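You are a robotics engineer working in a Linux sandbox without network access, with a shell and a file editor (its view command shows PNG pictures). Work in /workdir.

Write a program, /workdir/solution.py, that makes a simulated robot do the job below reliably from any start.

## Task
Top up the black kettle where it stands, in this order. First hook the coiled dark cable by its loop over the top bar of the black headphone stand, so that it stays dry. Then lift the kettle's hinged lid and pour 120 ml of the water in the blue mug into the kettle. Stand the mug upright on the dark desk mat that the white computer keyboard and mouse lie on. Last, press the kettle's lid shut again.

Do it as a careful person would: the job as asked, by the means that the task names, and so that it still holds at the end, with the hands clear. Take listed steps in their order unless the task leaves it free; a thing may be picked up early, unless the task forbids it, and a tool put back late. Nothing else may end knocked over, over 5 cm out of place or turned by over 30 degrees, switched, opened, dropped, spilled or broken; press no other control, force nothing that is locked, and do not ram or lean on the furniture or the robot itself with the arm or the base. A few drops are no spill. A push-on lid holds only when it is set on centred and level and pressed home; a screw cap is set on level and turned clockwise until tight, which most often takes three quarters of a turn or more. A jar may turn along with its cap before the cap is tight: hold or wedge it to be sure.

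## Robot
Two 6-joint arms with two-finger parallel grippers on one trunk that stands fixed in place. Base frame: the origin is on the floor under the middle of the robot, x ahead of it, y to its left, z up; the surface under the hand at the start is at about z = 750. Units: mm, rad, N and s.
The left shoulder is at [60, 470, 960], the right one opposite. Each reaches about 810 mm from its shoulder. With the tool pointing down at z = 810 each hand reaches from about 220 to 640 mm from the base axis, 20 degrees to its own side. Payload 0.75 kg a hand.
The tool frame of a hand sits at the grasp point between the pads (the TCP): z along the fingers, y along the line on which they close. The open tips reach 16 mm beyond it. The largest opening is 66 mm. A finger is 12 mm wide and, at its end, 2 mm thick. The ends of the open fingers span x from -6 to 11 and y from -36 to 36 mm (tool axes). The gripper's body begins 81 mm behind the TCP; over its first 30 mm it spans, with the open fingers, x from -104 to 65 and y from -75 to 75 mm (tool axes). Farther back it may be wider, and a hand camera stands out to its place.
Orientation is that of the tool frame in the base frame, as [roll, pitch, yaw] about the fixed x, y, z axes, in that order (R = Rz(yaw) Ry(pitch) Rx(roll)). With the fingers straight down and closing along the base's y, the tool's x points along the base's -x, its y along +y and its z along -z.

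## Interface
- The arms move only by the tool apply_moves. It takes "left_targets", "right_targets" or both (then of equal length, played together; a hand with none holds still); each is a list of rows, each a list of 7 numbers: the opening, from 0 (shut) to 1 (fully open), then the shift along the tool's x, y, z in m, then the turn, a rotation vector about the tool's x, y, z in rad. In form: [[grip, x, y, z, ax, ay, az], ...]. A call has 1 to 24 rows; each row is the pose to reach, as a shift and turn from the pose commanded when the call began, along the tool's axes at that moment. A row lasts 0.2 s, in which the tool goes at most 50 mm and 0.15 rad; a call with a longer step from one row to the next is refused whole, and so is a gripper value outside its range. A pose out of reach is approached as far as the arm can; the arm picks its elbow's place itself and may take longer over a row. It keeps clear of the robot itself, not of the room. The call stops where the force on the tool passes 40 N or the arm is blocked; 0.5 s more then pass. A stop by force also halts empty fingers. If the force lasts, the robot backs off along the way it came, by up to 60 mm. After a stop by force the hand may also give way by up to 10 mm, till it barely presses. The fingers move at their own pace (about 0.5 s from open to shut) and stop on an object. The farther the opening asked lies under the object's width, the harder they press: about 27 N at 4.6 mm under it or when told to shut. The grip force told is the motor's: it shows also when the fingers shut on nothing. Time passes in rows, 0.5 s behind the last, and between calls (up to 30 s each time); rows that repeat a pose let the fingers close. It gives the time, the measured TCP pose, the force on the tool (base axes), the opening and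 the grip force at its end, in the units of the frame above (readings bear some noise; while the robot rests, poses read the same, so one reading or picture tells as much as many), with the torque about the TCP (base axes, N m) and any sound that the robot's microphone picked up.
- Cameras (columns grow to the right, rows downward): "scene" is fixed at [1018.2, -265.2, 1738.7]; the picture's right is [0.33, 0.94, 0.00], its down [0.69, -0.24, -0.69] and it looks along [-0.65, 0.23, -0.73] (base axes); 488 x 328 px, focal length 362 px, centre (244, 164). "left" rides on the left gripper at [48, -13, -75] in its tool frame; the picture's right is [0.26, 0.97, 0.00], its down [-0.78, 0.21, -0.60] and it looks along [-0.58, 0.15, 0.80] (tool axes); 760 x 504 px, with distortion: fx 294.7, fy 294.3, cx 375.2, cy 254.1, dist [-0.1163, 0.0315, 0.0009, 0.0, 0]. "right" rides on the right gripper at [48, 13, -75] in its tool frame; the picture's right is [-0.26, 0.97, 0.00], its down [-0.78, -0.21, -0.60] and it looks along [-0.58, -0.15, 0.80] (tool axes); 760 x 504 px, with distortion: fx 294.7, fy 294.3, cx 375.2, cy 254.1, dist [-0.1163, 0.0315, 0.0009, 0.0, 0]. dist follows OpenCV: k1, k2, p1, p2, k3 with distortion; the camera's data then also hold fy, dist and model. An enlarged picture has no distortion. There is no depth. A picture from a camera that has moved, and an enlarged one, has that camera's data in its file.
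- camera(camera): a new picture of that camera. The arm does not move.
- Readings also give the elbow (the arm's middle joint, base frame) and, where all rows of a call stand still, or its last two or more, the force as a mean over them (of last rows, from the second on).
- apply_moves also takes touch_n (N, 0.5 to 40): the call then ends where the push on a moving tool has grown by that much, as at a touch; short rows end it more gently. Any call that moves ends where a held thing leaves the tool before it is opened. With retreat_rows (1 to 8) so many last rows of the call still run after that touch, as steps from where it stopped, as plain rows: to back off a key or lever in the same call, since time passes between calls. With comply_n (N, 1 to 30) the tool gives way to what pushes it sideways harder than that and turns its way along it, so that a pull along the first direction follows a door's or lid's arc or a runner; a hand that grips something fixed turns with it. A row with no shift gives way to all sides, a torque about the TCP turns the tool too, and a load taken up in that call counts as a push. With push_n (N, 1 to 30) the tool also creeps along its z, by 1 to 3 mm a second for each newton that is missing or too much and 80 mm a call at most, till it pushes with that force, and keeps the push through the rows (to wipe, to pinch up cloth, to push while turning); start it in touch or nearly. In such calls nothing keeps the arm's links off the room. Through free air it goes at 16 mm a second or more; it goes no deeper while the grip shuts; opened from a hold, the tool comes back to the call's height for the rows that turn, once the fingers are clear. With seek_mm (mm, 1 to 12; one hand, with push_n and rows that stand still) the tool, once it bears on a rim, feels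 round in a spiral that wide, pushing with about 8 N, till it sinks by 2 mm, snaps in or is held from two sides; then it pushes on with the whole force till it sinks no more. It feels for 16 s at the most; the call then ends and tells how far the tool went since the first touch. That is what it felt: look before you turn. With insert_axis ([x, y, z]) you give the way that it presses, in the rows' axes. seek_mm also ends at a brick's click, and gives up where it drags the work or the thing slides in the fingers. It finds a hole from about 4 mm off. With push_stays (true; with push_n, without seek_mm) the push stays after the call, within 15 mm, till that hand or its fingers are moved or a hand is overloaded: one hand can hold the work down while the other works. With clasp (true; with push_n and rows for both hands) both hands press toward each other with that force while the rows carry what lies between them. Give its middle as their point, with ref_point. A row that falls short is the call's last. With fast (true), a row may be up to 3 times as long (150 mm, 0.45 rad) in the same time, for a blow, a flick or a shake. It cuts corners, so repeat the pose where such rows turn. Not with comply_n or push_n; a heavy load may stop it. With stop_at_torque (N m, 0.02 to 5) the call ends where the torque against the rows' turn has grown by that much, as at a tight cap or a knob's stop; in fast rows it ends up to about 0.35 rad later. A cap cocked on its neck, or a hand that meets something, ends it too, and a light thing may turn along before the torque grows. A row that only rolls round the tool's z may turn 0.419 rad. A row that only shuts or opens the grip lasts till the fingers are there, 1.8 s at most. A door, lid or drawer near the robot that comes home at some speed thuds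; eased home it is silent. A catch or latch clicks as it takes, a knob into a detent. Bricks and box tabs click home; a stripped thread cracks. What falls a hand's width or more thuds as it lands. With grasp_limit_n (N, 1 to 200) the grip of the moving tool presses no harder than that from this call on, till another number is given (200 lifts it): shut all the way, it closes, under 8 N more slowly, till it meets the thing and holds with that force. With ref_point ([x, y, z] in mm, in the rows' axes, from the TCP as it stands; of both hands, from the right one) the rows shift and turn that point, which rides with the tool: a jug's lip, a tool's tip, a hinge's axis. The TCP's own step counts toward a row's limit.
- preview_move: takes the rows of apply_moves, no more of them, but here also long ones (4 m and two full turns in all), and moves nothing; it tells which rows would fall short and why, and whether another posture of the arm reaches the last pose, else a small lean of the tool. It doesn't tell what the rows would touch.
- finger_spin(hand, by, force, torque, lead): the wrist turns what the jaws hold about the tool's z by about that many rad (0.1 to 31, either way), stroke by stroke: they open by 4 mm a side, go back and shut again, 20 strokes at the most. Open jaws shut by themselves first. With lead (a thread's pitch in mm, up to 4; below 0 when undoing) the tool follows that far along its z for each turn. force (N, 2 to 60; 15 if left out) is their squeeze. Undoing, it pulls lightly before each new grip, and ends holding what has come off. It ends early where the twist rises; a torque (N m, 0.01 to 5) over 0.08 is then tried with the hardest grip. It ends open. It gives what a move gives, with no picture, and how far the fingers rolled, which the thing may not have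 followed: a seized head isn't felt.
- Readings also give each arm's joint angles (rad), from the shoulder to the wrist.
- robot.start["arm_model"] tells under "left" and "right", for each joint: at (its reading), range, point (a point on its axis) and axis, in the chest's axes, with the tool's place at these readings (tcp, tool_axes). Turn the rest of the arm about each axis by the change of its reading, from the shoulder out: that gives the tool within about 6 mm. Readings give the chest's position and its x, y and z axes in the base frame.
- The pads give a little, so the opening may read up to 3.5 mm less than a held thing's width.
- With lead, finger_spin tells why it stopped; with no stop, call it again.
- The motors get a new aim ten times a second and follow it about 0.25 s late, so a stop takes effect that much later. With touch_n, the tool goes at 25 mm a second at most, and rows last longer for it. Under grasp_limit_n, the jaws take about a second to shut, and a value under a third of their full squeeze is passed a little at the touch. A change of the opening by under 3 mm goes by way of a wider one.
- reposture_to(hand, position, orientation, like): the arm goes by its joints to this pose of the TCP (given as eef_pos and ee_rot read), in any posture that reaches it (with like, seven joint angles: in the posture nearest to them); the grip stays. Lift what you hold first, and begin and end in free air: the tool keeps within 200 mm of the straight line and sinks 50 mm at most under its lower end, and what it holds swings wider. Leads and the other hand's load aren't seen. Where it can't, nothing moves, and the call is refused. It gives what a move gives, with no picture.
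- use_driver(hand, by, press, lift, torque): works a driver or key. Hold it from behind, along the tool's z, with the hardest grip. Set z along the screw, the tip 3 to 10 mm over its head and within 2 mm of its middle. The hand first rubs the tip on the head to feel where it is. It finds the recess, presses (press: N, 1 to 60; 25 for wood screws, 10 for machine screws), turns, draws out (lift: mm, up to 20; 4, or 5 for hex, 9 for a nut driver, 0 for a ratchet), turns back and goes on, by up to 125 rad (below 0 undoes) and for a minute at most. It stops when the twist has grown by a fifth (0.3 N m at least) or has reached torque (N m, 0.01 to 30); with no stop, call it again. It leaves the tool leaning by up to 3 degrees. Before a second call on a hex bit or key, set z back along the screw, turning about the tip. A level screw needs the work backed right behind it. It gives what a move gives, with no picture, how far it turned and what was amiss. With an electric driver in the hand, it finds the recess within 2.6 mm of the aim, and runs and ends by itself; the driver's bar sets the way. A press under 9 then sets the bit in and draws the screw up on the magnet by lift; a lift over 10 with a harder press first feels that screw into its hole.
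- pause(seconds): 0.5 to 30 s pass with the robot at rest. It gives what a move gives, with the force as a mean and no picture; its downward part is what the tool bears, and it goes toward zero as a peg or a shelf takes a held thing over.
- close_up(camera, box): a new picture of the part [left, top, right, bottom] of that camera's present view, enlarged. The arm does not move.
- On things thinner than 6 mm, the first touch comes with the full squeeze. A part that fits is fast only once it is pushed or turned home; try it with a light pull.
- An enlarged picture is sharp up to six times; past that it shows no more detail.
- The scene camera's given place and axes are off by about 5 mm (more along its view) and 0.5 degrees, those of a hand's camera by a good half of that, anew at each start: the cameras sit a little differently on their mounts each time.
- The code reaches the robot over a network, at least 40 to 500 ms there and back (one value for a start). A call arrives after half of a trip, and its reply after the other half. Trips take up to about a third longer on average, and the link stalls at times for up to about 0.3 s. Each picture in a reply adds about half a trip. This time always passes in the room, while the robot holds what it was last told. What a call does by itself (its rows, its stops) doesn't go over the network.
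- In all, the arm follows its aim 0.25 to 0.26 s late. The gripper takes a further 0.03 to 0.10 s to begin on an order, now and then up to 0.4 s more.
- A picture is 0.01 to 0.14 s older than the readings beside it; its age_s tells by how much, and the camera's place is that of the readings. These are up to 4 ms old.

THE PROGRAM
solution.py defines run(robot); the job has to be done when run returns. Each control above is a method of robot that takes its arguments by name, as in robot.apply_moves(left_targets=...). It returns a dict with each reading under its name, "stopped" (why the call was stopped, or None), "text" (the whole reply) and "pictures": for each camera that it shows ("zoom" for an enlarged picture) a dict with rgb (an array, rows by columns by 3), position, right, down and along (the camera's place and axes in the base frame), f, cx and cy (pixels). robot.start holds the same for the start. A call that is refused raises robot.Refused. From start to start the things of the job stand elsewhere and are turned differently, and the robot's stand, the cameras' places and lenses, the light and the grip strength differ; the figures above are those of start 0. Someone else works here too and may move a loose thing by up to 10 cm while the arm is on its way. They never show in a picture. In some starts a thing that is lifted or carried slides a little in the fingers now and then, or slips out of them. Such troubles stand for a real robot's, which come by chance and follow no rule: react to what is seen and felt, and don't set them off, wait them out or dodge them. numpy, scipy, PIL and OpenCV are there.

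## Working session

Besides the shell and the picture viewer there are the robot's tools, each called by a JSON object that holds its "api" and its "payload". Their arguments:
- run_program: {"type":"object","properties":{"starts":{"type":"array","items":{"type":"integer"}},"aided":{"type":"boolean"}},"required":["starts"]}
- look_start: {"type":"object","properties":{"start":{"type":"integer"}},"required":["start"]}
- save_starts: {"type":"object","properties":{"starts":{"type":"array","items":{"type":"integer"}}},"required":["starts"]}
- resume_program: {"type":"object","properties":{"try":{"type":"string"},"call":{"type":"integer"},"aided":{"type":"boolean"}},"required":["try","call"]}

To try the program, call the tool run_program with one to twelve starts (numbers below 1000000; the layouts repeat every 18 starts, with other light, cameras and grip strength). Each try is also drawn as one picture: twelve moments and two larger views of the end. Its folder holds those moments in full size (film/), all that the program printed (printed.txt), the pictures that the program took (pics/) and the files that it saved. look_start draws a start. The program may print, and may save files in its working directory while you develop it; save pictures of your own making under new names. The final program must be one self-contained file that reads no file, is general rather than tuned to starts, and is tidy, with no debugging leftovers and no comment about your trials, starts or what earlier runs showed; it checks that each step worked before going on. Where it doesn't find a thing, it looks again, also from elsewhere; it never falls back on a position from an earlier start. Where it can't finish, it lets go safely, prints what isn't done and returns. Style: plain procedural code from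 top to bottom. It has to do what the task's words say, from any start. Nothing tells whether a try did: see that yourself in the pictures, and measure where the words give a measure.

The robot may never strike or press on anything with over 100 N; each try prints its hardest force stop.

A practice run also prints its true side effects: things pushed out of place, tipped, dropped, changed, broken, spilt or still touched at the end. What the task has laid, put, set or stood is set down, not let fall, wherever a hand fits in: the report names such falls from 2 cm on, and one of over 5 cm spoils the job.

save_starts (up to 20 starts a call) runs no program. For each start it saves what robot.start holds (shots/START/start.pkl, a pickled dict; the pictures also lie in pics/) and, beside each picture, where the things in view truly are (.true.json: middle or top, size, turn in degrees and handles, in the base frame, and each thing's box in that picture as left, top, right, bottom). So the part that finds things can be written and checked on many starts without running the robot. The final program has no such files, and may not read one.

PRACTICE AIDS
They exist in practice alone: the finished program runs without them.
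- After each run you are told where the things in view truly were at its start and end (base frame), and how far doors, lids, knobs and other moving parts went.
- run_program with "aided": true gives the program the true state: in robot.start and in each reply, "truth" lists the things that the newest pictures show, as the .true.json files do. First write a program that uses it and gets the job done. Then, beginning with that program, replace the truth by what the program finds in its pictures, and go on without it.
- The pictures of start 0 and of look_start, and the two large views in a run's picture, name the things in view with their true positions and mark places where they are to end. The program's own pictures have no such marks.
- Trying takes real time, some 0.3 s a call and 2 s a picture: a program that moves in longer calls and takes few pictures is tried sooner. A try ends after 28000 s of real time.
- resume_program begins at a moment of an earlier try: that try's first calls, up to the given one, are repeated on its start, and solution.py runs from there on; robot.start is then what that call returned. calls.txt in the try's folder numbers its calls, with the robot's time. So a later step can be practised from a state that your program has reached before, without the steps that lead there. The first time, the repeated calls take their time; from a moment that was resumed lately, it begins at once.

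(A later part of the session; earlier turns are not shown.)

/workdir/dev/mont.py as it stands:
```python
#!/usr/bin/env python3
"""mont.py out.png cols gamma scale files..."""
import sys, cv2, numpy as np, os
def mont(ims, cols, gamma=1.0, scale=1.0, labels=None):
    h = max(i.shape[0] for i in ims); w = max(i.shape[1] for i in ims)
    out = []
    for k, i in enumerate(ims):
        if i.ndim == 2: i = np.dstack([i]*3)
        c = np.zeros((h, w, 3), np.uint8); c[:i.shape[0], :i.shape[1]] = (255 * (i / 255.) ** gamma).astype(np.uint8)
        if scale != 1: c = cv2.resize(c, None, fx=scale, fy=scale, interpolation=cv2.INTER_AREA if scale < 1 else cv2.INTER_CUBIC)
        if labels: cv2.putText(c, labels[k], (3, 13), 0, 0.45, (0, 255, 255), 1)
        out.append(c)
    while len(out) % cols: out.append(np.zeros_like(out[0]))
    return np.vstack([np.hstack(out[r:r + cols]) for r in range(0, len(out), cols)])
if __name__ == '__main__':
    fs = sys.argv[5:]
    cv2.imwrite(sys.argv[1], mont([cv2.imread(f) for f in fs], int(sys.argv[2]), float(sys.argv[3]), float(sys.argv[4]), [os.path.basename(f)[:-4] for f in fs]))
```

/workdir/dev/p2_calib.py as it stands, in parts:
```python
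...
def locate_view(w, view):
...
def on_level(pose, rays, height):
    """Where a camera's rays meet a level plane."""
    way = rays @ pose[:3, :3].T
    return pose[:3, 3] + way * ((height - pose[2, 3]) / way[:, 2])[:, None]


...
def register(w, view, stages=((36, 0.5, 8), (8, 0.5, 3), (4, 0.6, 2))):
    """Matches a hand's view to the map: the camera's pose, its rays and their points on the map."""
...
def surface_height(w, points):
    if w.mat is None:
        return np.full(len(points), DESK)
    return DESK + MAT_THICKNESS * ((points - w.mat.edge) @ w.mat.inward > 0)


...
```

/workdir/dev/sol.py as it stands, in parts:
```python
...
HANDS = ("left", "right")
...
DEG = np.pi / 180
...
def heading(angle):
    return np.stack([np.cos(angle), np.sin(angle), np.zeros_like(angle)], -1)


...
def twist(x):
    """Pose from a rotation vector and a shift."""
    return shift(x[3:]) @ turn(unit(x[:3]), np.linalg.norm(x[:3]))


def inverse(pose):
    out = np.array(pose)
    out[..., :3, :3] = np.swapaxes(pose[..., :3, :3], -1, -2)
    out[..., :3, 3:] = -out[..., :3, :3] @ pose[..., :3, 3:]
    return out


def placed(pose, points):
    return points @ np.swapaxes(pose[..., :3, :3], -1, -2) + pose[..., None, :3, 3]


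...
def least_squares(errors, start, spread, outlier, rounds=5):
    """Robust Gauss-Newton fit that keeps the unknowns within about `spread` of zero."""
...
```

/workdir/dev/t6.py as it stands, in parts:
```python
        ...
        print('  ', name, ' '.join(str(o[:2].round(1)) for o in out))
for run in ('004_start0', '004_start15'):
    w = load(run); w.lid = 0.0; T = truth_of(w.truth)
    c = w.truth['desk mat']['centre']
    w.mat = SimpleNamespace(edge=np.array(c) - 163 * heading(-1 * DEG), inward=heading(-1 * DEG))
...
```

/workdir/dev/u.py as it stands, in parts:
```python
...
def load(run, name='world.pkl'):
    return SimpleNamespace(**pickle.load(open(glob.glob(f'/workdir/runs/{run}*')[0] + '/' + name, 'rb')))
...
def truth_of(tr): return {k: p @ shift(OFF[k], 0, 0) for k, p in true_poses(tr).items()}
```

```bash
cd /workdir/dev && cat > t7.py <<'EOF'
from u import *
def cal2(w, intr, verbose=True):
    spread = np.r_[[0.008] * 3, 4, 4, 7, np.tile(np.r_[np.array([0.5, 0.6, 0.6, 2.5, 2, 3]) * DEG, [0.005] * 3, 2.5, 2.5, 4], 2), np.tile(np.array([0.02, 0.02, 0.02, 0.02, 0.02]) * intr + 1e-9, 3)]
    scene = w.whole["scene"].given
    sets = [(view, rays / rays[:, 2:], (lambda r: r / r[:, 2:])(placed(inverse(scene), mapped)), surface_height(w, mapped)) for view, rays, mapped in w.matches]
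    def lens(r, p):
        r2 = (r[:, :2] ** 2).sum(1, keepdims=True)
        return np.column_stack([r[:, :2] * (1 + p[0] + p[3] * r2) * [1, 1 + p[4]] + p[1:3], np.ones(len(r))])
    def errors(x):
        w.scene_error = twist(x[:6])
        for arm, part in zip(w.arms.values(), x[6:30].reshape(2, 12)):
            arm.offsets, arm.mount = part[:6].copy(), twist(part[6:])
        out = []
        for view, rays, scene_rays, height in sets:
            locate_view(w, view)
            k = 30 + 5 * HANDS.index(view.camera)
            out.append((on_level(view.pose, lens(rays, x[k:k + 5]), height) - on_level(scene @ w.scene_error, lens(scene_rays, x[40:45]), height))[:, :2])
        return np.concatenate(out).ravel() / 5
    x = least_squares(errors, least_squares(errors, np.zeros(45), spread, 100, 2), spread, 0.7, 4)
    e = errors(x)
    print('intr', intr, 'misfit', (5 * np.median(np.abs(e))).round(3), 'scene', x[:3] / DEG, x[3:6], 'lens %', x[30:].reshape(3, 5).round(4).__mul__(100).tolist())
    for k in (6, 18): print('    ', x[k:k + 6] / DEG, x[k + 6:k + 9] / DEG, x[k + 9:k + 12])
for run in ('004_start0', '004_start15'):
    w = load(run); w.lid = 0.0; T = truth_of(w.truth)
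    c = w.truth['desk mat']['centre']
    w.mat = SimpleNamespace(edge=np.array(c) - 163 * heading(-1 * DEG), inward=heading(-1 * DEG))
    for name in ('kettle', 'mug', 'stand', 'cable'):
        for v in w.shots[name][0::2]:
            f = register(w, v)
            if f: w.matches.append((v, *f[1:])); w.views.append(v)
    for intr in ([0, 0, 0, 0, 0], [1, 0, 0, 0, 0], [1, 1, 1, 0, 0], [1, 1, 1, 1, 1]): cal2(w, np.array(intr))
EOF
python3 t7.py
```

```text
intr [0 0 0 0 0] misfit 0.571 scene [-0.13 -0.5  -0.38] [25.09 -2.02 -3.03] lens % [[0.0, -0.0, -0.0, -0.0, 0.0], [-0.0, -0.0, -0.0, 0.0, -0.0], [-0.0, -0.0, -0.0, 0.0, 0.0]]
     [-0.18 -0.16  0.23 -1.65 -0.1   0.26] [ 0.06 -0.09 -0.05] [-0.3  -4.    1.99]
     [ 1.02 -0.28  0.18 -0.77 -2.85  2.78] [-0.13  0.08  0.24] [-0.05 -0.16  1.4 ]
intr [1 0 0 0 0] misfit 0.546 scene [-0.16 -0.34 -0.38] [ 22.03  -2.71 -19.34] lens % [[0.08, -0.0, -0.0, -0.0, 0.0], [-0.11, -0.0, 0.0, 0.0, 0.0], [-1.44, -0.0, -0.0, 0.0, 0.0]]
     [-0.19 -0.17  0.22 -1.66 -0.1   0.22] [ 0.06 -0.09 -0.06] [-0.2  -4.07  2.14]
     [ 0.99 -0.26  0.12 -0.76 -2.82  2.78] [-0.14  0.1   0.24] [-0.19 -0.3   0.66]
intr [1 1 1 0 0] misfit 0.547 scene [-0.75 -0.26 -0.38] [22.26 -2.34 -6.62] lens % [[0.1, -0.04, -0.06999999999999999, -0.0, 0.0], [-0.27999999999999997, -0.24, 0.08, 0.0, -0.0], [-0.52, -0.18, -1.05, 0.0, -0.0]]
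     [-0.19 -0.15  0.19 -1.66 -0.09  0.23] [ 0.01 -0.08 -0.05] [-0.08 -4.04  1.98]
     [ 0.96 -0.26  0.11 -0.76 -2.79  2.72] [-0.11  0.17  0.28] [ 0.2  -0.47 -0.16]
intr [1 1 1 1 1] misfit 0.548 scene [-0.73 -0.26 -0.37] [22.27 -0.66 -6.55] lens % [[0.09, -0.04, -0.06999999999999999, 0.01, 0.04], [-0.22999999999999998, -0.27, 0.12, 0.02, -0.05], [-0.63, -0.16999999999999998, -1.1400000000000001, 0.4, -0.06999999999999999]]
     [-0.18 -0.14  0.19 -1.67 -0.09  0.23] [ 0.   -0.08 -0.05] [-0.1  -4.16  2.01]
     [ 0.96 -0.24  0.09 -0.76 -2.79  2.72] [-0.11  0.18  0.28] [ 0.38 -0.64 -0.04]
intr [0 0 0 0 0] misfit 0.444 scene [-0.06 -0.51  0.45] [-1.96  0.16 -9.13] lens % [[-0.0, 0.0, 0.0, 0.0, -0.0], [-0.0, 0.0, -0.0, -0.0, -0.0], [0.0, 0.0, 0.0, 0.0, -0.0]]
     [-0.03  0.27 -0.18  0.24 -0.12 -2.71] [-0.09 -0.04  0.06] [-1.98  3.35  1.44]
     [ 0.15  0.04 -0.14 -0.78  1.    2.63] [0.07 0.1  0.06] [ 2.32  0.53 -3.67]
intr [1 0 0 0 0] misfit 0.441 scene [-0.05 -0.56  0.45] [-1.1   0.44 -2.6 ] lens % [[-0.13, 0.0, 0.0, 0.0, -0.0], [-0.09, -0.0, -0.0, -0.0, -0.0], [0.58, 0.0, -0.0, 0.0, 0.0]]
     [-0.02  0.27 -0.16  0.24 -0.12 -2.71] [-0.07 -0.05  0.05] [-1.96  3.42  1.04]
     [ 0.16  0.03 -0.12 -0.79  1.    2.63] [0.07 0.1  0.06] [ 2.26  0.56 -4.06]
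intr [1 1 1 0 0] misfit 0.441 scene [-0.12 -0.59  0.45] [-1.52  0.66 -1.34] lens % [[-0.21, 0.06999999999999999, 0.21, 0.0, -0.0], [-0.15, -0.05, -0.06999999999999999, -0.0, -0.0], [0.67, 0.11, -0.16, 0.0, 0.0]]
     [-0.02  0.25 -0.15  0.24 -0.13 -2.72] [ 0.03 -0.06  0.04] [-2.11  3.32  0.97]
     [ 0.16  0.05 -0.15 -0.78  1.01  2.62] [0.04 0.12 0.07] [ 2.35  0.74 -4.52]
intr [1 1 1 1 1] misfit 0.426 scene [-0.11 -0.59  0.46] [-1.48 -0.19 -1.15] lens % [[-0.1, 0.09, 0.13, 0.13, -0.06999999999999999], [-0.08, -0.06999999999999999, -0.04, -0.01, -0.03], [0.62, 0.11, -0.06999999999999999, 0.33999999999999997, 0.1]]
     [-0.02  0.26 -0.15  0.24 -0.12 -2.73] [-0.03 -0.07  0.03] [-2.15  3.11  1.44]
     [ 0.15  0.05 -0.15 -0.78  1.02  2.62] [0.05 0.12 0.07] [ 2.47  0.59 -4.3 ]
```

```bash
cd /workdir; ls; ls dev runs; cat dev/build.sh; cat dev/p1_arm.py
```

```text
__pycache__
dev
pics
runs
shots
solution.py
start0
dev:
__pycache__
build.sh
e1.py
kin.py
mont.py
p1_arm.py
p2_calib.py
p3_things.py
rec.py
reg_003_start4.pkl
reg_003_start7.pkl
sol.py
t1.py
t2.py
t3.py
t4.py
t5.py
t6.py
t7.py
u.py
vis.py

runs:
002_start0
003_start4
003_start7
004_start0
004_start15
#!/bin/bash
# build.sh [experiment.py] : solution.py = parts (+ recorder + experiment)
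cd /workdir/dev
cat p[0-9]_*.py > sol.py
if [ -n "$1" ]; then cat sol.py rec.py "$1" > ../solution.py; else cp sol.py ../solution.py; fi
python3 -m py_compile ../solution.py && wc -l ../solution.py
"""Hook the cable on the stand, open the kettle, pour 120 ml, stand the mug on the mat, shut the lid.

The arms are first calibrated against the scene camera on the pattern of the desk. The things are
found by fitting their outlines to the pictures, and every move is planned clear of them.
Units: mm, rad, ml. Poses are 4 x 4 matrices; most functions take whole arrays of them.
"""
from itertools import product
from types import SimpleNamespace

import cv2
import numpy as np
from scipy import ndimage
from scipy.spatial.transform import Rotation

HANDS = ("left", "right")
X, Y, Z = np.eye(3)
DEG = np.pi / 180
DESK = 750.0


# ---------------------------------------------------------------- geometry

def unit(v):
    return v / np.maximum(np.linalg.norm(v, axis=-1, keepdims=True), 1e-9)


def heading(angle):
    return np.stack([np.cos(angle), np.sin(angle), np.zeros_like(angle)], -1)


def wrap(angle):
    return (angle + np.pi) % (2 * np.pi) - np.pi


def turn(axis, angle):
    """Pose that turns about an axis through the origin."""
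    k = np.cross(np.eye(3), np.asarray(axis)[..., None, :])
    angle = np.asarray(angle, float)[..., None, None]
    rotation = np.eye(3) + np.sin(angle) * k + (1 - np.cos(angle)) * (k @ k)
    out = np.zeros(rotation.shape[:-2] + (4, 4))
    out[..., :3, :3], out[..., 3, 3] = rotation, 1
    return out


def shift(x, y=None, z=None):
    """Pose that shifts by a vector, or by three parts."""
    v = np.asarray(x, float) if y is None else np.stack(np.broadcast_arrays(x, y, z), -1)
    out = np.tile(np.eye(4), v.shape[:-1] + (1, 1))
    out[..., :3, 3] = v
    return out


def twist(x):
    """Pose from a rotation vector and a shift."""
    return shift(x[3:]) @ turn(unit(x[:3]), np.linalg.norm(x[:3]))


def inverse(pose):
    out = np.array(pose)
    out[..., :3, :3] = np.swapaxes(pose[..., :3, :3], -1, -2)
    out[..., :3, 3:] = -out[..., :3, :3] @ pose[..., :3, 3:]
    return out


def placed(pose, points):
    return points @ np.swapaxes(pose[..., :3, :3], -1, -2) + pose[..., None, :3, 3]


def gap(a, b):
    """Distance and angle between poses."""
    cosine = ((a[..., :3, :3] * b[..., :3, :3]).sum((-1, -2)) - 1) / 2
    return np.linalg.norm(a[..., :3, 3] - b[..., :3, 3], axis=-1), np.arccos(np.clip(cosine, -1, 1))


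def between(a, b, count):
    """Poses along the straight way from a to b."""
    s = np.linspace(0, 1, count)
    spin = Rotation.from_matrix(a[:3, :3].T @ b[:3, :3]).as_rotvec()
    return shift(np.outer(s, b[:3, 3] - a[:3, 3])) @ a @ turn(unit(spin), s * np.linalg.norm(spin))


def least_squares(errors, start, spread, outlier, rounds=5):
    """Robust Gauss-Newton fit that keeps the unknowns within about `spread` of zero."""
    x, spread = np.array(start, float), np.asarray(spread, float)
    for _ in range(rounds):
        e = errors(x)
        slope = np.column_stack([errors(x + 1e-3 * step) - e for step in np.diag(spread)]) * 1e3
        weighted = slope.T / (1 + (e / outlier) ** 2)
        x -= spread * np.linalg.solve(weighted @ slope + np.eye(len(x)), weighted @ e + x / spread)
    return x


# ---------------------------------------------------------------- arms

JOINTS = [0, 1, 3, 4, 5, 6]
PLAY = np.array([0.22, 0.95, 0.45, 0.18, 0.2, 0.32]) * DEG   # half the lag that friction leaves in a joint
DROOP = np.array([0, 0.2, 0.09, 0.7, 0.5, 0]) * DEG          # sag for each N m of the arm's own weight
FULL_OPEN = 66.0


def make_arm(start, hand):
    model = start["arm_model"][hand]
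    points, ranges = np.array(model["point"]), np.array(model["range"])[JOINTS]
    upper = points[3] - points[1]
    outward = np.cross(model["axis"][1], Z)
    return SimpleNamespace(
        hand=hand, side=np.sign(model["axis"][0][2]), low=ranges[:, 0], high=ranges[:, 1],
        shoulder=np.round(start["chest position"]) + points[1], upper=np.linalg.norm(upper),
        crank=np.arctan2(upper @ outward, upper[2]) - model["at"][1],
        fore=np.linalg.norm(points[5] - points[3]), reach=np.linalg.norm(model["tcp"] - points[5]),
        offsets=np.zeros(6), mount=np.eye(4), order=None, lean=np.zeros(6), bias=np.zeros(6),
        opening=FULL_OPEN, load=None)


def links(arm, q):
    """Frames at the shoulder, the elbow and the wrist, and the tool's pose."""
    q = np.moveaxis(q, -1, 0)
    shoulder = shift(arm.shoulder) @ turn(Z, arm.side * q[0]) @ turn(Y, q[1] + arm.crank)
    elbow = shoulder @ shift(0, 0, arm.upper) @ turn(Y, q[2] - arm.crank)
    wrist = elbow @ shift(0, 0, arm.fore) @ turn(Z, arm.side * q[3]) @ turn(Y, q[4])
    return shoulder, elbow, wrist, wrist @ shift(0, 0, arm.reach) @ turn(Z, arm.side * q[5])


def tool_at(arm, q):
    return links(arm, q)[3]


def joints_for(arm, pose):
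    """Joint angles for tool poses, and how far each keeps from any limit (below 0: out of reach)."""
    wrist = pose[..., :3, 3] - arm.reach * pose[..., :3, 2] - arm.shoulder
    swing = np.arctan2(wrist[..., 1], wrist[..., 0])
    out = np.hypot(wrist[..., 0], wrist[..., 1])
    cosine = ((wrist ** 2).sum(-1) - arm.upper ** 2 - arm.fore ** 2) / (2 * arm.upper * arm.fore)
    bend = np.arccos(np.clip(cosine, -1, 1))
    rise = np.arctan2(out, wrist[..., 2]) - np.arctan2(arm.fore * np.sin(bend), arm.upper + arm.fore * np.cos(bend))
    r = inverse(turn(Z, swing) @ turn(Y, rise + bend)) @ pose
    q = np.stack([arm.side * swing, rise - arm.crank, bend + arm.crank,
                  arm.side * np.arctan2(r[..., 1, 2], r[..., 0, 2]), np.arccos(np.clip(r[..., 2, 2], -1, 1)),
                  arm.side * np.arctan2(r[..., 2, 1], -r[..., 2, 0])], -1)
    return q, joint_room(arm, q)


def joint_room(arm, q):
    """Least angle left to a joint's end, to a stretched elbow or to a straight wrist."""
    ends = np.minimum(q - arm.low, arm.high - q).min(-1) - 4 * DEG
    return np.minimum.reduce([ends, q[..., 2] - arm.crank - 12 * DEG, q[..., 4] - 14 * DEG,
                              100 * DEG - np.abs(q[..., 0])])


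def droop(arm, q):
    shoulder, elbow, wrist, _ = links(arm, q)
    s, e, w = (frame[..., :3, 3] / 1000 for frame in (shoulder, elbow, wrist))
    hand = w + 0.07 * wrist[..., :3, 2]
    at_wrist = np.cross(hand - w, -8.8 * Z)
    at_elbow = np.cross(hand - e, -8.8 * Z) + np.cross((w - e) / 2, -6.9 * Z)
    at_shoulder = at_elbow + np.cross(e - s, -19.6 * Z)
    pairs = [(at_shoulder, Z), (at_shoulder, shoulder[..., :3, 1]), (at_elbow, shoulder[..., :3, 1]),
             (at_wrist, arm.side * elbow[..., :3, 2]), (at_wrist, wrist[..., :3, 1]), (at_wrist, wrist[..., :3, 2])]
    return DROOP * np.stack([(torque * axis).sum(-1) for torque, axis in pairs], -1)


def note(w, reply):
    """Keeps the newest readings."""
    for arm in w.arms.values():
        if arm.hand + "_eef_pos" not in reply:
            continue
        arm.read = shift(reply[arm.hand + "_eef_pos"])
        arm.read[:3, :3] = Rotation.from_euler("xyz", reply[arm.hand + "_ee_rot"]).as_matrix()
        arm.motors = np.array(reply[arm.hand + "_joint angles"])[JOINTS]
        arm.width = reply[arm.hand + "_width"]
    return reply


def joints_now(arm):
    return arm.motors + arm.offsets


def true_tool(arm, motors, read, offsets):
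    return tool_at(arm, motors + offsets) @ inverse(tool_at(arm, motors)) @ read


def tool_now(arm):
    return true_tool(arm, arm.motors, arm.read, arm.offsets)


def anchor(w, arm):
    """Orders the arm to where it is, so that the pose that rows count from is known."""
    arm.order = arm.motors - droop(arm, arm.motors) - arm.bias
    arm.lean = np.zeros(6)
    pose = tool_at(arm, arm.order)
    note(w, w.robot.reposture_to(hand=arm.hand, position=pose[:3, 3].tolist(),
                                 orientation=Rotation.from_matrix(pose[:3, :3]).as_euler("xyz").tolist(),
                                 like=np.insert(arm.order, 2, 0).tolist()))


def send(w, arm, orders, **options):
    """Plays motor angles as rows; tells why they were stopped, if they were."""
    way = [arm.order]
    for q in orders:
        far, turned = gap(tool_at(arm, way[-1]), tool_at(arm, q))
        way.extend(np.linspace(way[-1], q, int(max(far / 46, turned / 0.14)) + 2)[1:])
    for first in range(1, len(way), 24):
        steps = inverse(tool_at(arm, arm.order)) @ tool_at(arm, np.array(way[first:first + 24]))
        rows = np.column_stack([np.full(len(steps), arm.opening / FULL_OPEN), steps[:, :3, 3] / 1000,
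                                Rotation.from_matrix(steps[:, :3, :3]).as_rotvec()])
        reply = note(w, w.robot.apply_moves(**{arm.hand + "_targets": rows.tolist()}, **options))
        arm.order = way[first + len(steps) - 1]
        if reply["stopped"]:
            anchor(w, arm)
            return reply["stopped"]
    return None


def follow(w, arm, path, pace=30.0, learn=True, **options):
    """Follows a dense joint path at up to `pace` mm a row, leading each joint by its friction and sag."""
    path = np.vstack([joints_now(arm), path])
    poses = tool_at(arm, path)
    far, turned = gap(poses[:-1], poses[1:])
    length = np.r_[0, np.cumsum(np.maximum.reduce([far, 250 * turned, 200 * np.abs(np.diff(path, axis=0)).max(1)]))]
    calls = int(length[-1] / (pace * 13)) + 1
    count = max(3, int(1.6 * length[-1] / calls / pace) + 1)
    ease = (1 - np.cos(np.pi * np.arange(count + 1) / count)) / 2
    for call in range(calls):
        marks = (call + ease) * length[-1] / calls
        goals = np.column_stack([np.interp(marks, length, column) for column in path.T]) - arm.offsets
        orders = []
        for before, goal in zip(goals, goals[1:]):
            arm.lean = np.clip(arm.lean + (goal - before) / (0.15 * DEG), -1, 1)
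            orders.append(goal - droop(arm, goal) - arm.bias + PLAY * arm.lean)
        stopped = send(w, arm, orders, **options)
        if stopped:
            return stopped
        if learn:
            arm.bias += 0.7 * (arm.motors - goals[-1]) * (np.abs(arm.lean) > 0.9)
    return None


def settle(w, arm, goal, within=1.0, tries=4):
    """Corrects the arm in free air till the tool reads within so many mm of a joint goal."""
    for _ in range(tries):
        far, turned = gap(tool_now(arm), tool_at(arm, goal))
        if max(far, 100 * turned) < within:
            break
        miss = goal - joints_now(arm)
        off = np.abs(miss) > np.array([0.05, 0.06, 0.07, 0.15, 0.15, 0.3]) * DEG * within
        lean = np.where(off, np.sign(miss), arm.lean)
        order = arm.order + off * miss + 0.85 * PLAY * (lean - arm.lean)
        arm.lean = lean
        if send(w, arm, np.linspace(arm.order, order, 3)[1:]):
            break
        motors = goal - arm.offsets
        arm.bias = motors - droop(arm, motors) + PLAY * arm.lean - arm.order


def grip(w, arm, opening, **options):
    """Moves the fingers alone and gives the width that they reach."""
    arm.opening = opening
    send(w, arm, [arm.order] * 3, **options)
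    return arm.width
```

```bash
cd /workdir; cat dev/p2_calib.py
```

```text
# ---------------------------------------------------------------- pictures

def take(w, camera, box=None):
    """A new view: the picture with its lens and the camera's true pose."""
    reply = w.robot.camera(camera=camera) if box is None else w.robot.close_up(camera=camera, box=box)
    picture = note(w, reply)["pictures"][camera if box is None else "zoom"]
    given = shift(picture["position"])
    given[:3, :3] = Rotation.from_matrix(np.column_stack([picture[k] for k in ("right", "down", "along")])).as_matrix()
    view = SimpleNamespace(camera=camera, rgb=picture["rgb"], given=given, f=picture["f"], cache={},
                           fy=picture.get("fy", picture["f"]), cx=picture["cx"] - 0.5, cy=picture["cy"] - 0.5,
                           dist=np.array(picture.get("dist", np.zeros(5))))
    if camera != "scene":
        arm = w.arms[camera]
        view.motors, view.width = arm.motors, arm.width
        view.on_tool = w.on_tool[camera]
    locate_view(w, view)
    return view


def locate_view(w, view):
    if view.camera == "scene":
        view.pose = view.given @ w.scene_error
    else:
        arm = w.arms[view.camera]
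        view.tool = true_tool(arm, view.motors, view.given @ inverse(view.on_tool), arm.offsets)
        view.pose = view.tool @ view.on_tool @ arm.mount


def project(view, points, pose=None):
    """Pixels of base points, and whether they lie in the picture."""
    pose = view.pose if pose is None else pose
    local = (points - pose[:3, 3]) @ pose[:3, :3]
    depth = np.maximum(local[..., 2], 1.0)
    x, y = local[..., 0] / depth, local[..., 1] / depth
    if view.dist.any():
        k1, k2, p1, p2, k3 = view.dist
        r2 = x * x + y * y
        scale = 1 + r2 * (k1 + r2 * (k2 + r2 * k3))
        x, y = (x * scale + 2 * p1 * x * y + p2 * (r2 + 2 * x * x), y * scale + p1 * (r2 + 2 * y * y) + 2 * p2 * x * y)
    u, v = view.cx + view.f * x, view.cy + view.fy * y
    height, width = view.rgb.shape[:2]
    return np.stack([u, v], -1), (depth > 1) & (u >= 0) & (v >= 0) & (u <= width - 1) & (v <= height - 1)


def rays_of(view, pixels):
    """Directions of pixels in the camera's axes."""
    lens = np.array([[view.f, 0, view.cx], [0, view.fy, view.cy], [0, 0, 1]])
    flat = cv2.undistortPointsIter(np.reshape(pixels, (-1, 1, 2)).astype(float), lens, view.dist, None, None,
                                   (cv2.TERM_CRITERIA_COUNT, 20, 0))[:, 0]
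    return np.column_stack([flat, np.ones(len(flat))])


def on_level(pose, rays, height):
    """Where a camera's rays meet a level plane."""
    way = rays @ pose[:3, :3].T
    return pose[:3, 3] + way * ((height - pose[2, 3]) / way[:, 2])[:, None]


def sample(image, pixels):
    flat = np.clip(pixels, -9, 9999).astype(np.float32).reshape(-1, 2)
    padded = np.pad(flat, ((0, -len(flat) % 512), (0, 0))).reshape(-1, 512, 2)
    values = cv2.remap(image, padded, None, cv2.INTER_LINEAR, borderMode=cv2.BORDER_REPLICATE)
    return values.reshape((-1,) + image.shape[2:])[:len(flat)].reshape(pixels.shape[:-1] + image.shape[2:])


def blur(image, sigma):
    return cv2.GaussianBlur(np.asarray(image, np.float32), (0, 0), sigma)


def zoom_on(w, camera, centre, radius):
    """An enlarged view of a ball around a base point; None if the camera doesn't see it."""
    whole = SimpleNamespace(**vars(w.whole[camera]))
    if camera != "scene":
        arm = w.arms[camera]
        whole.pose = tool_now(arm) @ w.on_tool[camera] @ arm.mount
    else:
        locate_view(w, whole)
    pixels, seen = project(whole, centre + radius * np.vstack([np.zeros(3), np.eye(3), -np.eye(3)]))
    if not seen[0]:
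        return None
    size = np.array(whole.rgb.shape[1::-1], float)
    half = size / 2 * np.clip(np.abs(pixels - pixels[0]).max() * 2 / size[1], 1 / 6, 1)
    middle = np.clip(pixels[0], half, size - half)
    return take(w, camera, np.r_[middle - half, middle + half].tolist())


# ---------------------------------------------------------------- the desk as a map, and calibration

CELL = 2.0
PLAN = np.stack(np.meshgrid(np.arange(60, 1000, CELL), np.arange(-950, 950, CELL), [DESK], indexing="ij"), -1)[:, :, 0]
MAT_THICKNESS = 3.0


def from_above(views, pose=None):
    """The views laid on the desk's plane, and where they cover it."""
    total, count = 0, 0
    for view in views:
        pixels, seen = project(view, PLAN, pose)
        total = total + sample(view.rgb, pixels) * seen[..., None].astype(np.float32)
        count = count + seen
    return total / np.maximum(count, 1)[..., None], count > 0


def band(image, known, fine, coarse):
    shade = np.log(image.mean(-1) + 3) * known
    return (blur(shade, fine) / (blur(known, fine) + 1e-6) - blur(shade, coarse) / (blur(known, coarse) + 1e-6)) * known


def leather(image, known):
    """The faint pattern of the desk's cover, blanked wherever something else shows."""
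    other = (np.abs(band(image, known, 1, 3)) > 0.06) | (image.mean(-1) > 170) | ~known
    plain = ~ndimage.maximum_filter(other, 7)
    return np.clip(band(image, plain, 1, 6), -0.1, 0.1).astype(np.float32), plain


def match_patches(pattern, plain, chart, reach, least):
    """Desk points of a view's patches, where the map has them, and how alike they are."""
    half, found = 16, []
    edge = half + reach
    usable = (ndimage.uniform_filter(plain * 1.0, 2 * half) > 0.7) & (ndimage.uniform_filter(chart[1] * 1.0, 2 * half) > 0.3)
    for i, j in product(range(edge, pattern.shape[0] - edge, 12), range(edge, pattern.shape[1] - edge, 12)):
        patch = pattern[i - half:i + half + 1, j - half:j + half + 1]
        if not usable[i, j] or patch.std() < 0.006:
            continue
        alike = cv2.matchTemplate(chart[0][i - edge:i + edge + 1, j - edge:j + edge + 1], patch, cv2.TM_CCORR_NORMED)
        _, best, _, (v, u) = cv2.minMaxLoc(alike)
        if best > least and min(u, v) > 0 and max(u, v) < 2 * reach:
            peak = [u + peak_offset(*alike[u - 1:u + 2, v]), v + peak_offset(*alike[u, v - 1:v + 2]), reach]
            found.append(np.r_[PLAN[i, j], PLAN[i, j] + CELL * (np.array(peak) - reach), best])
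    found = np.reshape(found, (-1, 7))
    return found[:, :3], found[:, 3:6], found[:, 6]


def peak_offset(before, at, after):
    return 0.5 * (before - after) / np.minimum(before - 2 * at + after, -1e-9)


def agreeing(eye, seen, mapped, alike):
    """The largest set of matches that one small turn of the camera explains."""
    a, b = unit(seen - eye), unit(mapped - eye)
    best = np.zeros(len(a), bool)
    for pair in np.random.default_rng(0).integers(len(a), size=(200, 2)):
        if np.linalg.norm(a[pair[0]] - a[pair[1]]) > 0.05:
            spin = Rotation.align_vectors(b[pair], a[pair])[0]
            fits = np.linalg.norm(spin.apply(a) - b, axis=1) < 0.02
            if spin.magnitude() < 0.2 and alike[fits].sum() > alike[best].sum():
                best = fits
    return best


def register(w, view, stages=((36, 0.5, 8), (8, 0.5, 3), (4, 0.6, 2))):
    """Matches a hand's view to the map: the camera's pose, its rays and their points on the map."""
    pose, x = view.pose, np.zeros(6)
    for reach, least, tolerance in stages:
        seen, mapped, alike = match_patches(*leather(*from_above([view], pose)), w.chart, reach, least)
        keep = agreeing(pose[:3, 3], seen, mapped, alike) if reach > 20 and len(seen) else alike > 0
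        if keep.sum() < 10:
            return None
        rays, mapped = placed(inverse(pose), seen[keep]), mapped[keep]

        def errors(x):
            return (on_level(view.pose @ twist(x), rays, DESK) - mapped)[:, :2].ravel()
        for outlier in (20 * tolerance if reach > 20 else tolerance, tolerance / 2):
            x = least_squares(errors, x, [0.1] * 3 + [30] * 3, outlier, 4)
        pose = view.pose @ twist(x)
    good = np.linalg.norm(errors(x).reshape(-1, 2), axis=1) < tolerance
    return (pose, rays[good], mapped[good]) if good.sum() >= 40 and good.mean() > 0.5 else None


def surface_height(w, points):
    if w.mat is None:
        return np.full(len(points), DESK)
    return DESK + MAT_THICKNESS * ((points - w.mat.edge) @ w.mat.inward > 0)


def calibrate(w):
    """Fits the joints' offsets and the three cameras' mounts to all matches; gives the misfit in mm."""
    spread = np.r_[[0.008] * 3, 4, 4, 7, np.tile(np.r_[np.array([0.5, 0.6, 0.6, 2.5, 2, 3]) * DEG, [0.005] * 3, 2.5, 2.5, 4], 2)]
    scene = w.whole["scene"].given
    sets = []
    for view, rays, mapped in w.matches:
        pick = np.linspace(0, len(rays) - 1, min(len(rays), 70)).astype(int)
        sets.append((view, rays[pick], placed(inverse(scene), mapped[pick]), surface_height(w, mapped[pick])))

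    def adopt(x):
        w.scene_error = twist(x[:6])
        for arm, part in zip(w.arms.values(), x[6:].reshape(2, 12)):
            arm.offsets, arm.mount = part[:6].copy(), twist(part[6:])

    def errors(x):
        adopt(x)
        out = []
        for view, rays, scene_rays, height in sets:
            locate_view(w, view)
            out.append((on_level(view.pose, rays, height) - on_level(scene @ w.scene_error, scene_rays, height))[:, :2])
        return np.concatenate(out).ravel() / 4
    x = least_squares(errors, least_squares(errors, np.zeros(30), spread, 100, 2), spread, 0.7, 4)
    misfit = 4 * np.median(np.abs(errors(x)))
    for view in w.views:
        locate_view(w, view)
    return misfit


def aimed(position, target, roll):
    """Tool poses at positions, pointing at targets; at roll 0 the camera is on the robot's side."""
    way = unit(np.asarray(target, float) - position)
    tilt = turn(unit(np.cross(-Z, way)), np.arccos(np.clip(-way[..., 2], -1, 1)))
    return shift(position) @ tilt @ turn(Z, roll) @ turn(Y, np.pi)


def joint_line(a, b):
    return np.linspace(a, b, int(np.abs(b - a).max() / (2 * DEG)) + 2)


def rest_joints(arm):
    """Folded over the robot's own base, out of the scene camera's way."""
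    inward = arm.side * 55 * DEG
    spot = arm.shoulder + 200 * heading(inward) + 200 * Z
    return joints_for(arm, aimed(spot, spot - Z, inward))[0]


# Right hand's place (x, y, z), the desk point that it aims at (x, y) and its roll in degrees; the left is its mirror image.
SURVEY = [((300, -200, 1110), (340, -200), 20), ((420, -200, 1110), (400, 0), 110), ((330, -120, 1110), (520, 0), -20),
          ((440, -340, 1110), (360, -260), -90), ((400, -520, 1110), (400, -350), 80), ((290, -400, 1110), (480, -400), 0)]
SURVEY_MORE = [((420, -250, 1100), (420, -100), 60), ((350, -250, 1100), (300, -50), -40), ((450, -380, 1100), (480, -200), 120)]


def survey(w):
    """Maps the desk with the scene camera, looks it over with both hands and calibrates them."""
    for arm in w.arms.values():
        anchor(w, arm)
        follow(w, arm, joint_line(joints_now(arm), rest_joints(arm)), 45)
    w.whole["scene"] = take(w, "scene")
    size = np.array(w.whole["scene"].rgb.shape[1::-1])
    pixels, seen = project(w.whole["scene"], PLAN[90:380:10, 125:-125:10])
    for corner in product(range(3), range(3)):
        low, high = np.array(corner) * size * 0.32, (np.array(corner) * 0.32 + 0.36) * size
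        if (seen & (pixels > low).all(-1) & (pixels < high).all(-1)).sum() > 10:
            w.views.append(take(w, "scene", np.r_[low, high].tolist()))
    w.chart = leather(*from_above(w.views))
    for arm in w.arms.values():
        mirror, matched = np.array([1, arm.side, 1]), 0
        for number, (spot, target, roll) in enumerate(SURVEY + SURVEY_MORE):
            if number >= len(SURVEY) and matched >= 5:
                break
            goal = joints_for(arm, aimed(mirror * spot, mirror * (*target, DESK), arm.side * roll * DEG))[0]
            follow(w, arm, joint_line(joints_now(arm), goal), 45)
            view = w.whole[arm.hand] = take(w, arm.hand)
            w.views.append(view)
            found = register(w, view)
            if found:
                w.matches.append((view, *found[1:]))
                matched += 1
        follow(w, arm, joint_line(joints_now(arm), rest_joints(arm)), 45)
        if matched < 3:
            raise RuntimeError(f"the {arm.hand} hand's pictures can't be matched to the desk")
    if calibrate(w) > 2.5:
        raise RuntimeError("the arms can't be calibrated")


def make_world(robot):
    w = SimpleNamespace(robot=robot, arms={hand: make_arm(robot.start, hand) for hand in HANDS}, scene_error=np.eye(4),
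                        on_tool={}, whole={}, views=[], matches=[], chart=None, mat=None, things={}, lid=0.0)
    note(w, robot.start)
    for hand, arm in w.arms.items():
        picture = robot.start["pictures"][hand]
        given = shift(picture["position"])
        given[:3, :3] = Rotation.from_matrix(np.column_stack([picture[k] for k in ("right", "down", "along")])).as_matrix()
        w.on_tool[hand] = inverse(arm.read) @ given
    return w
```

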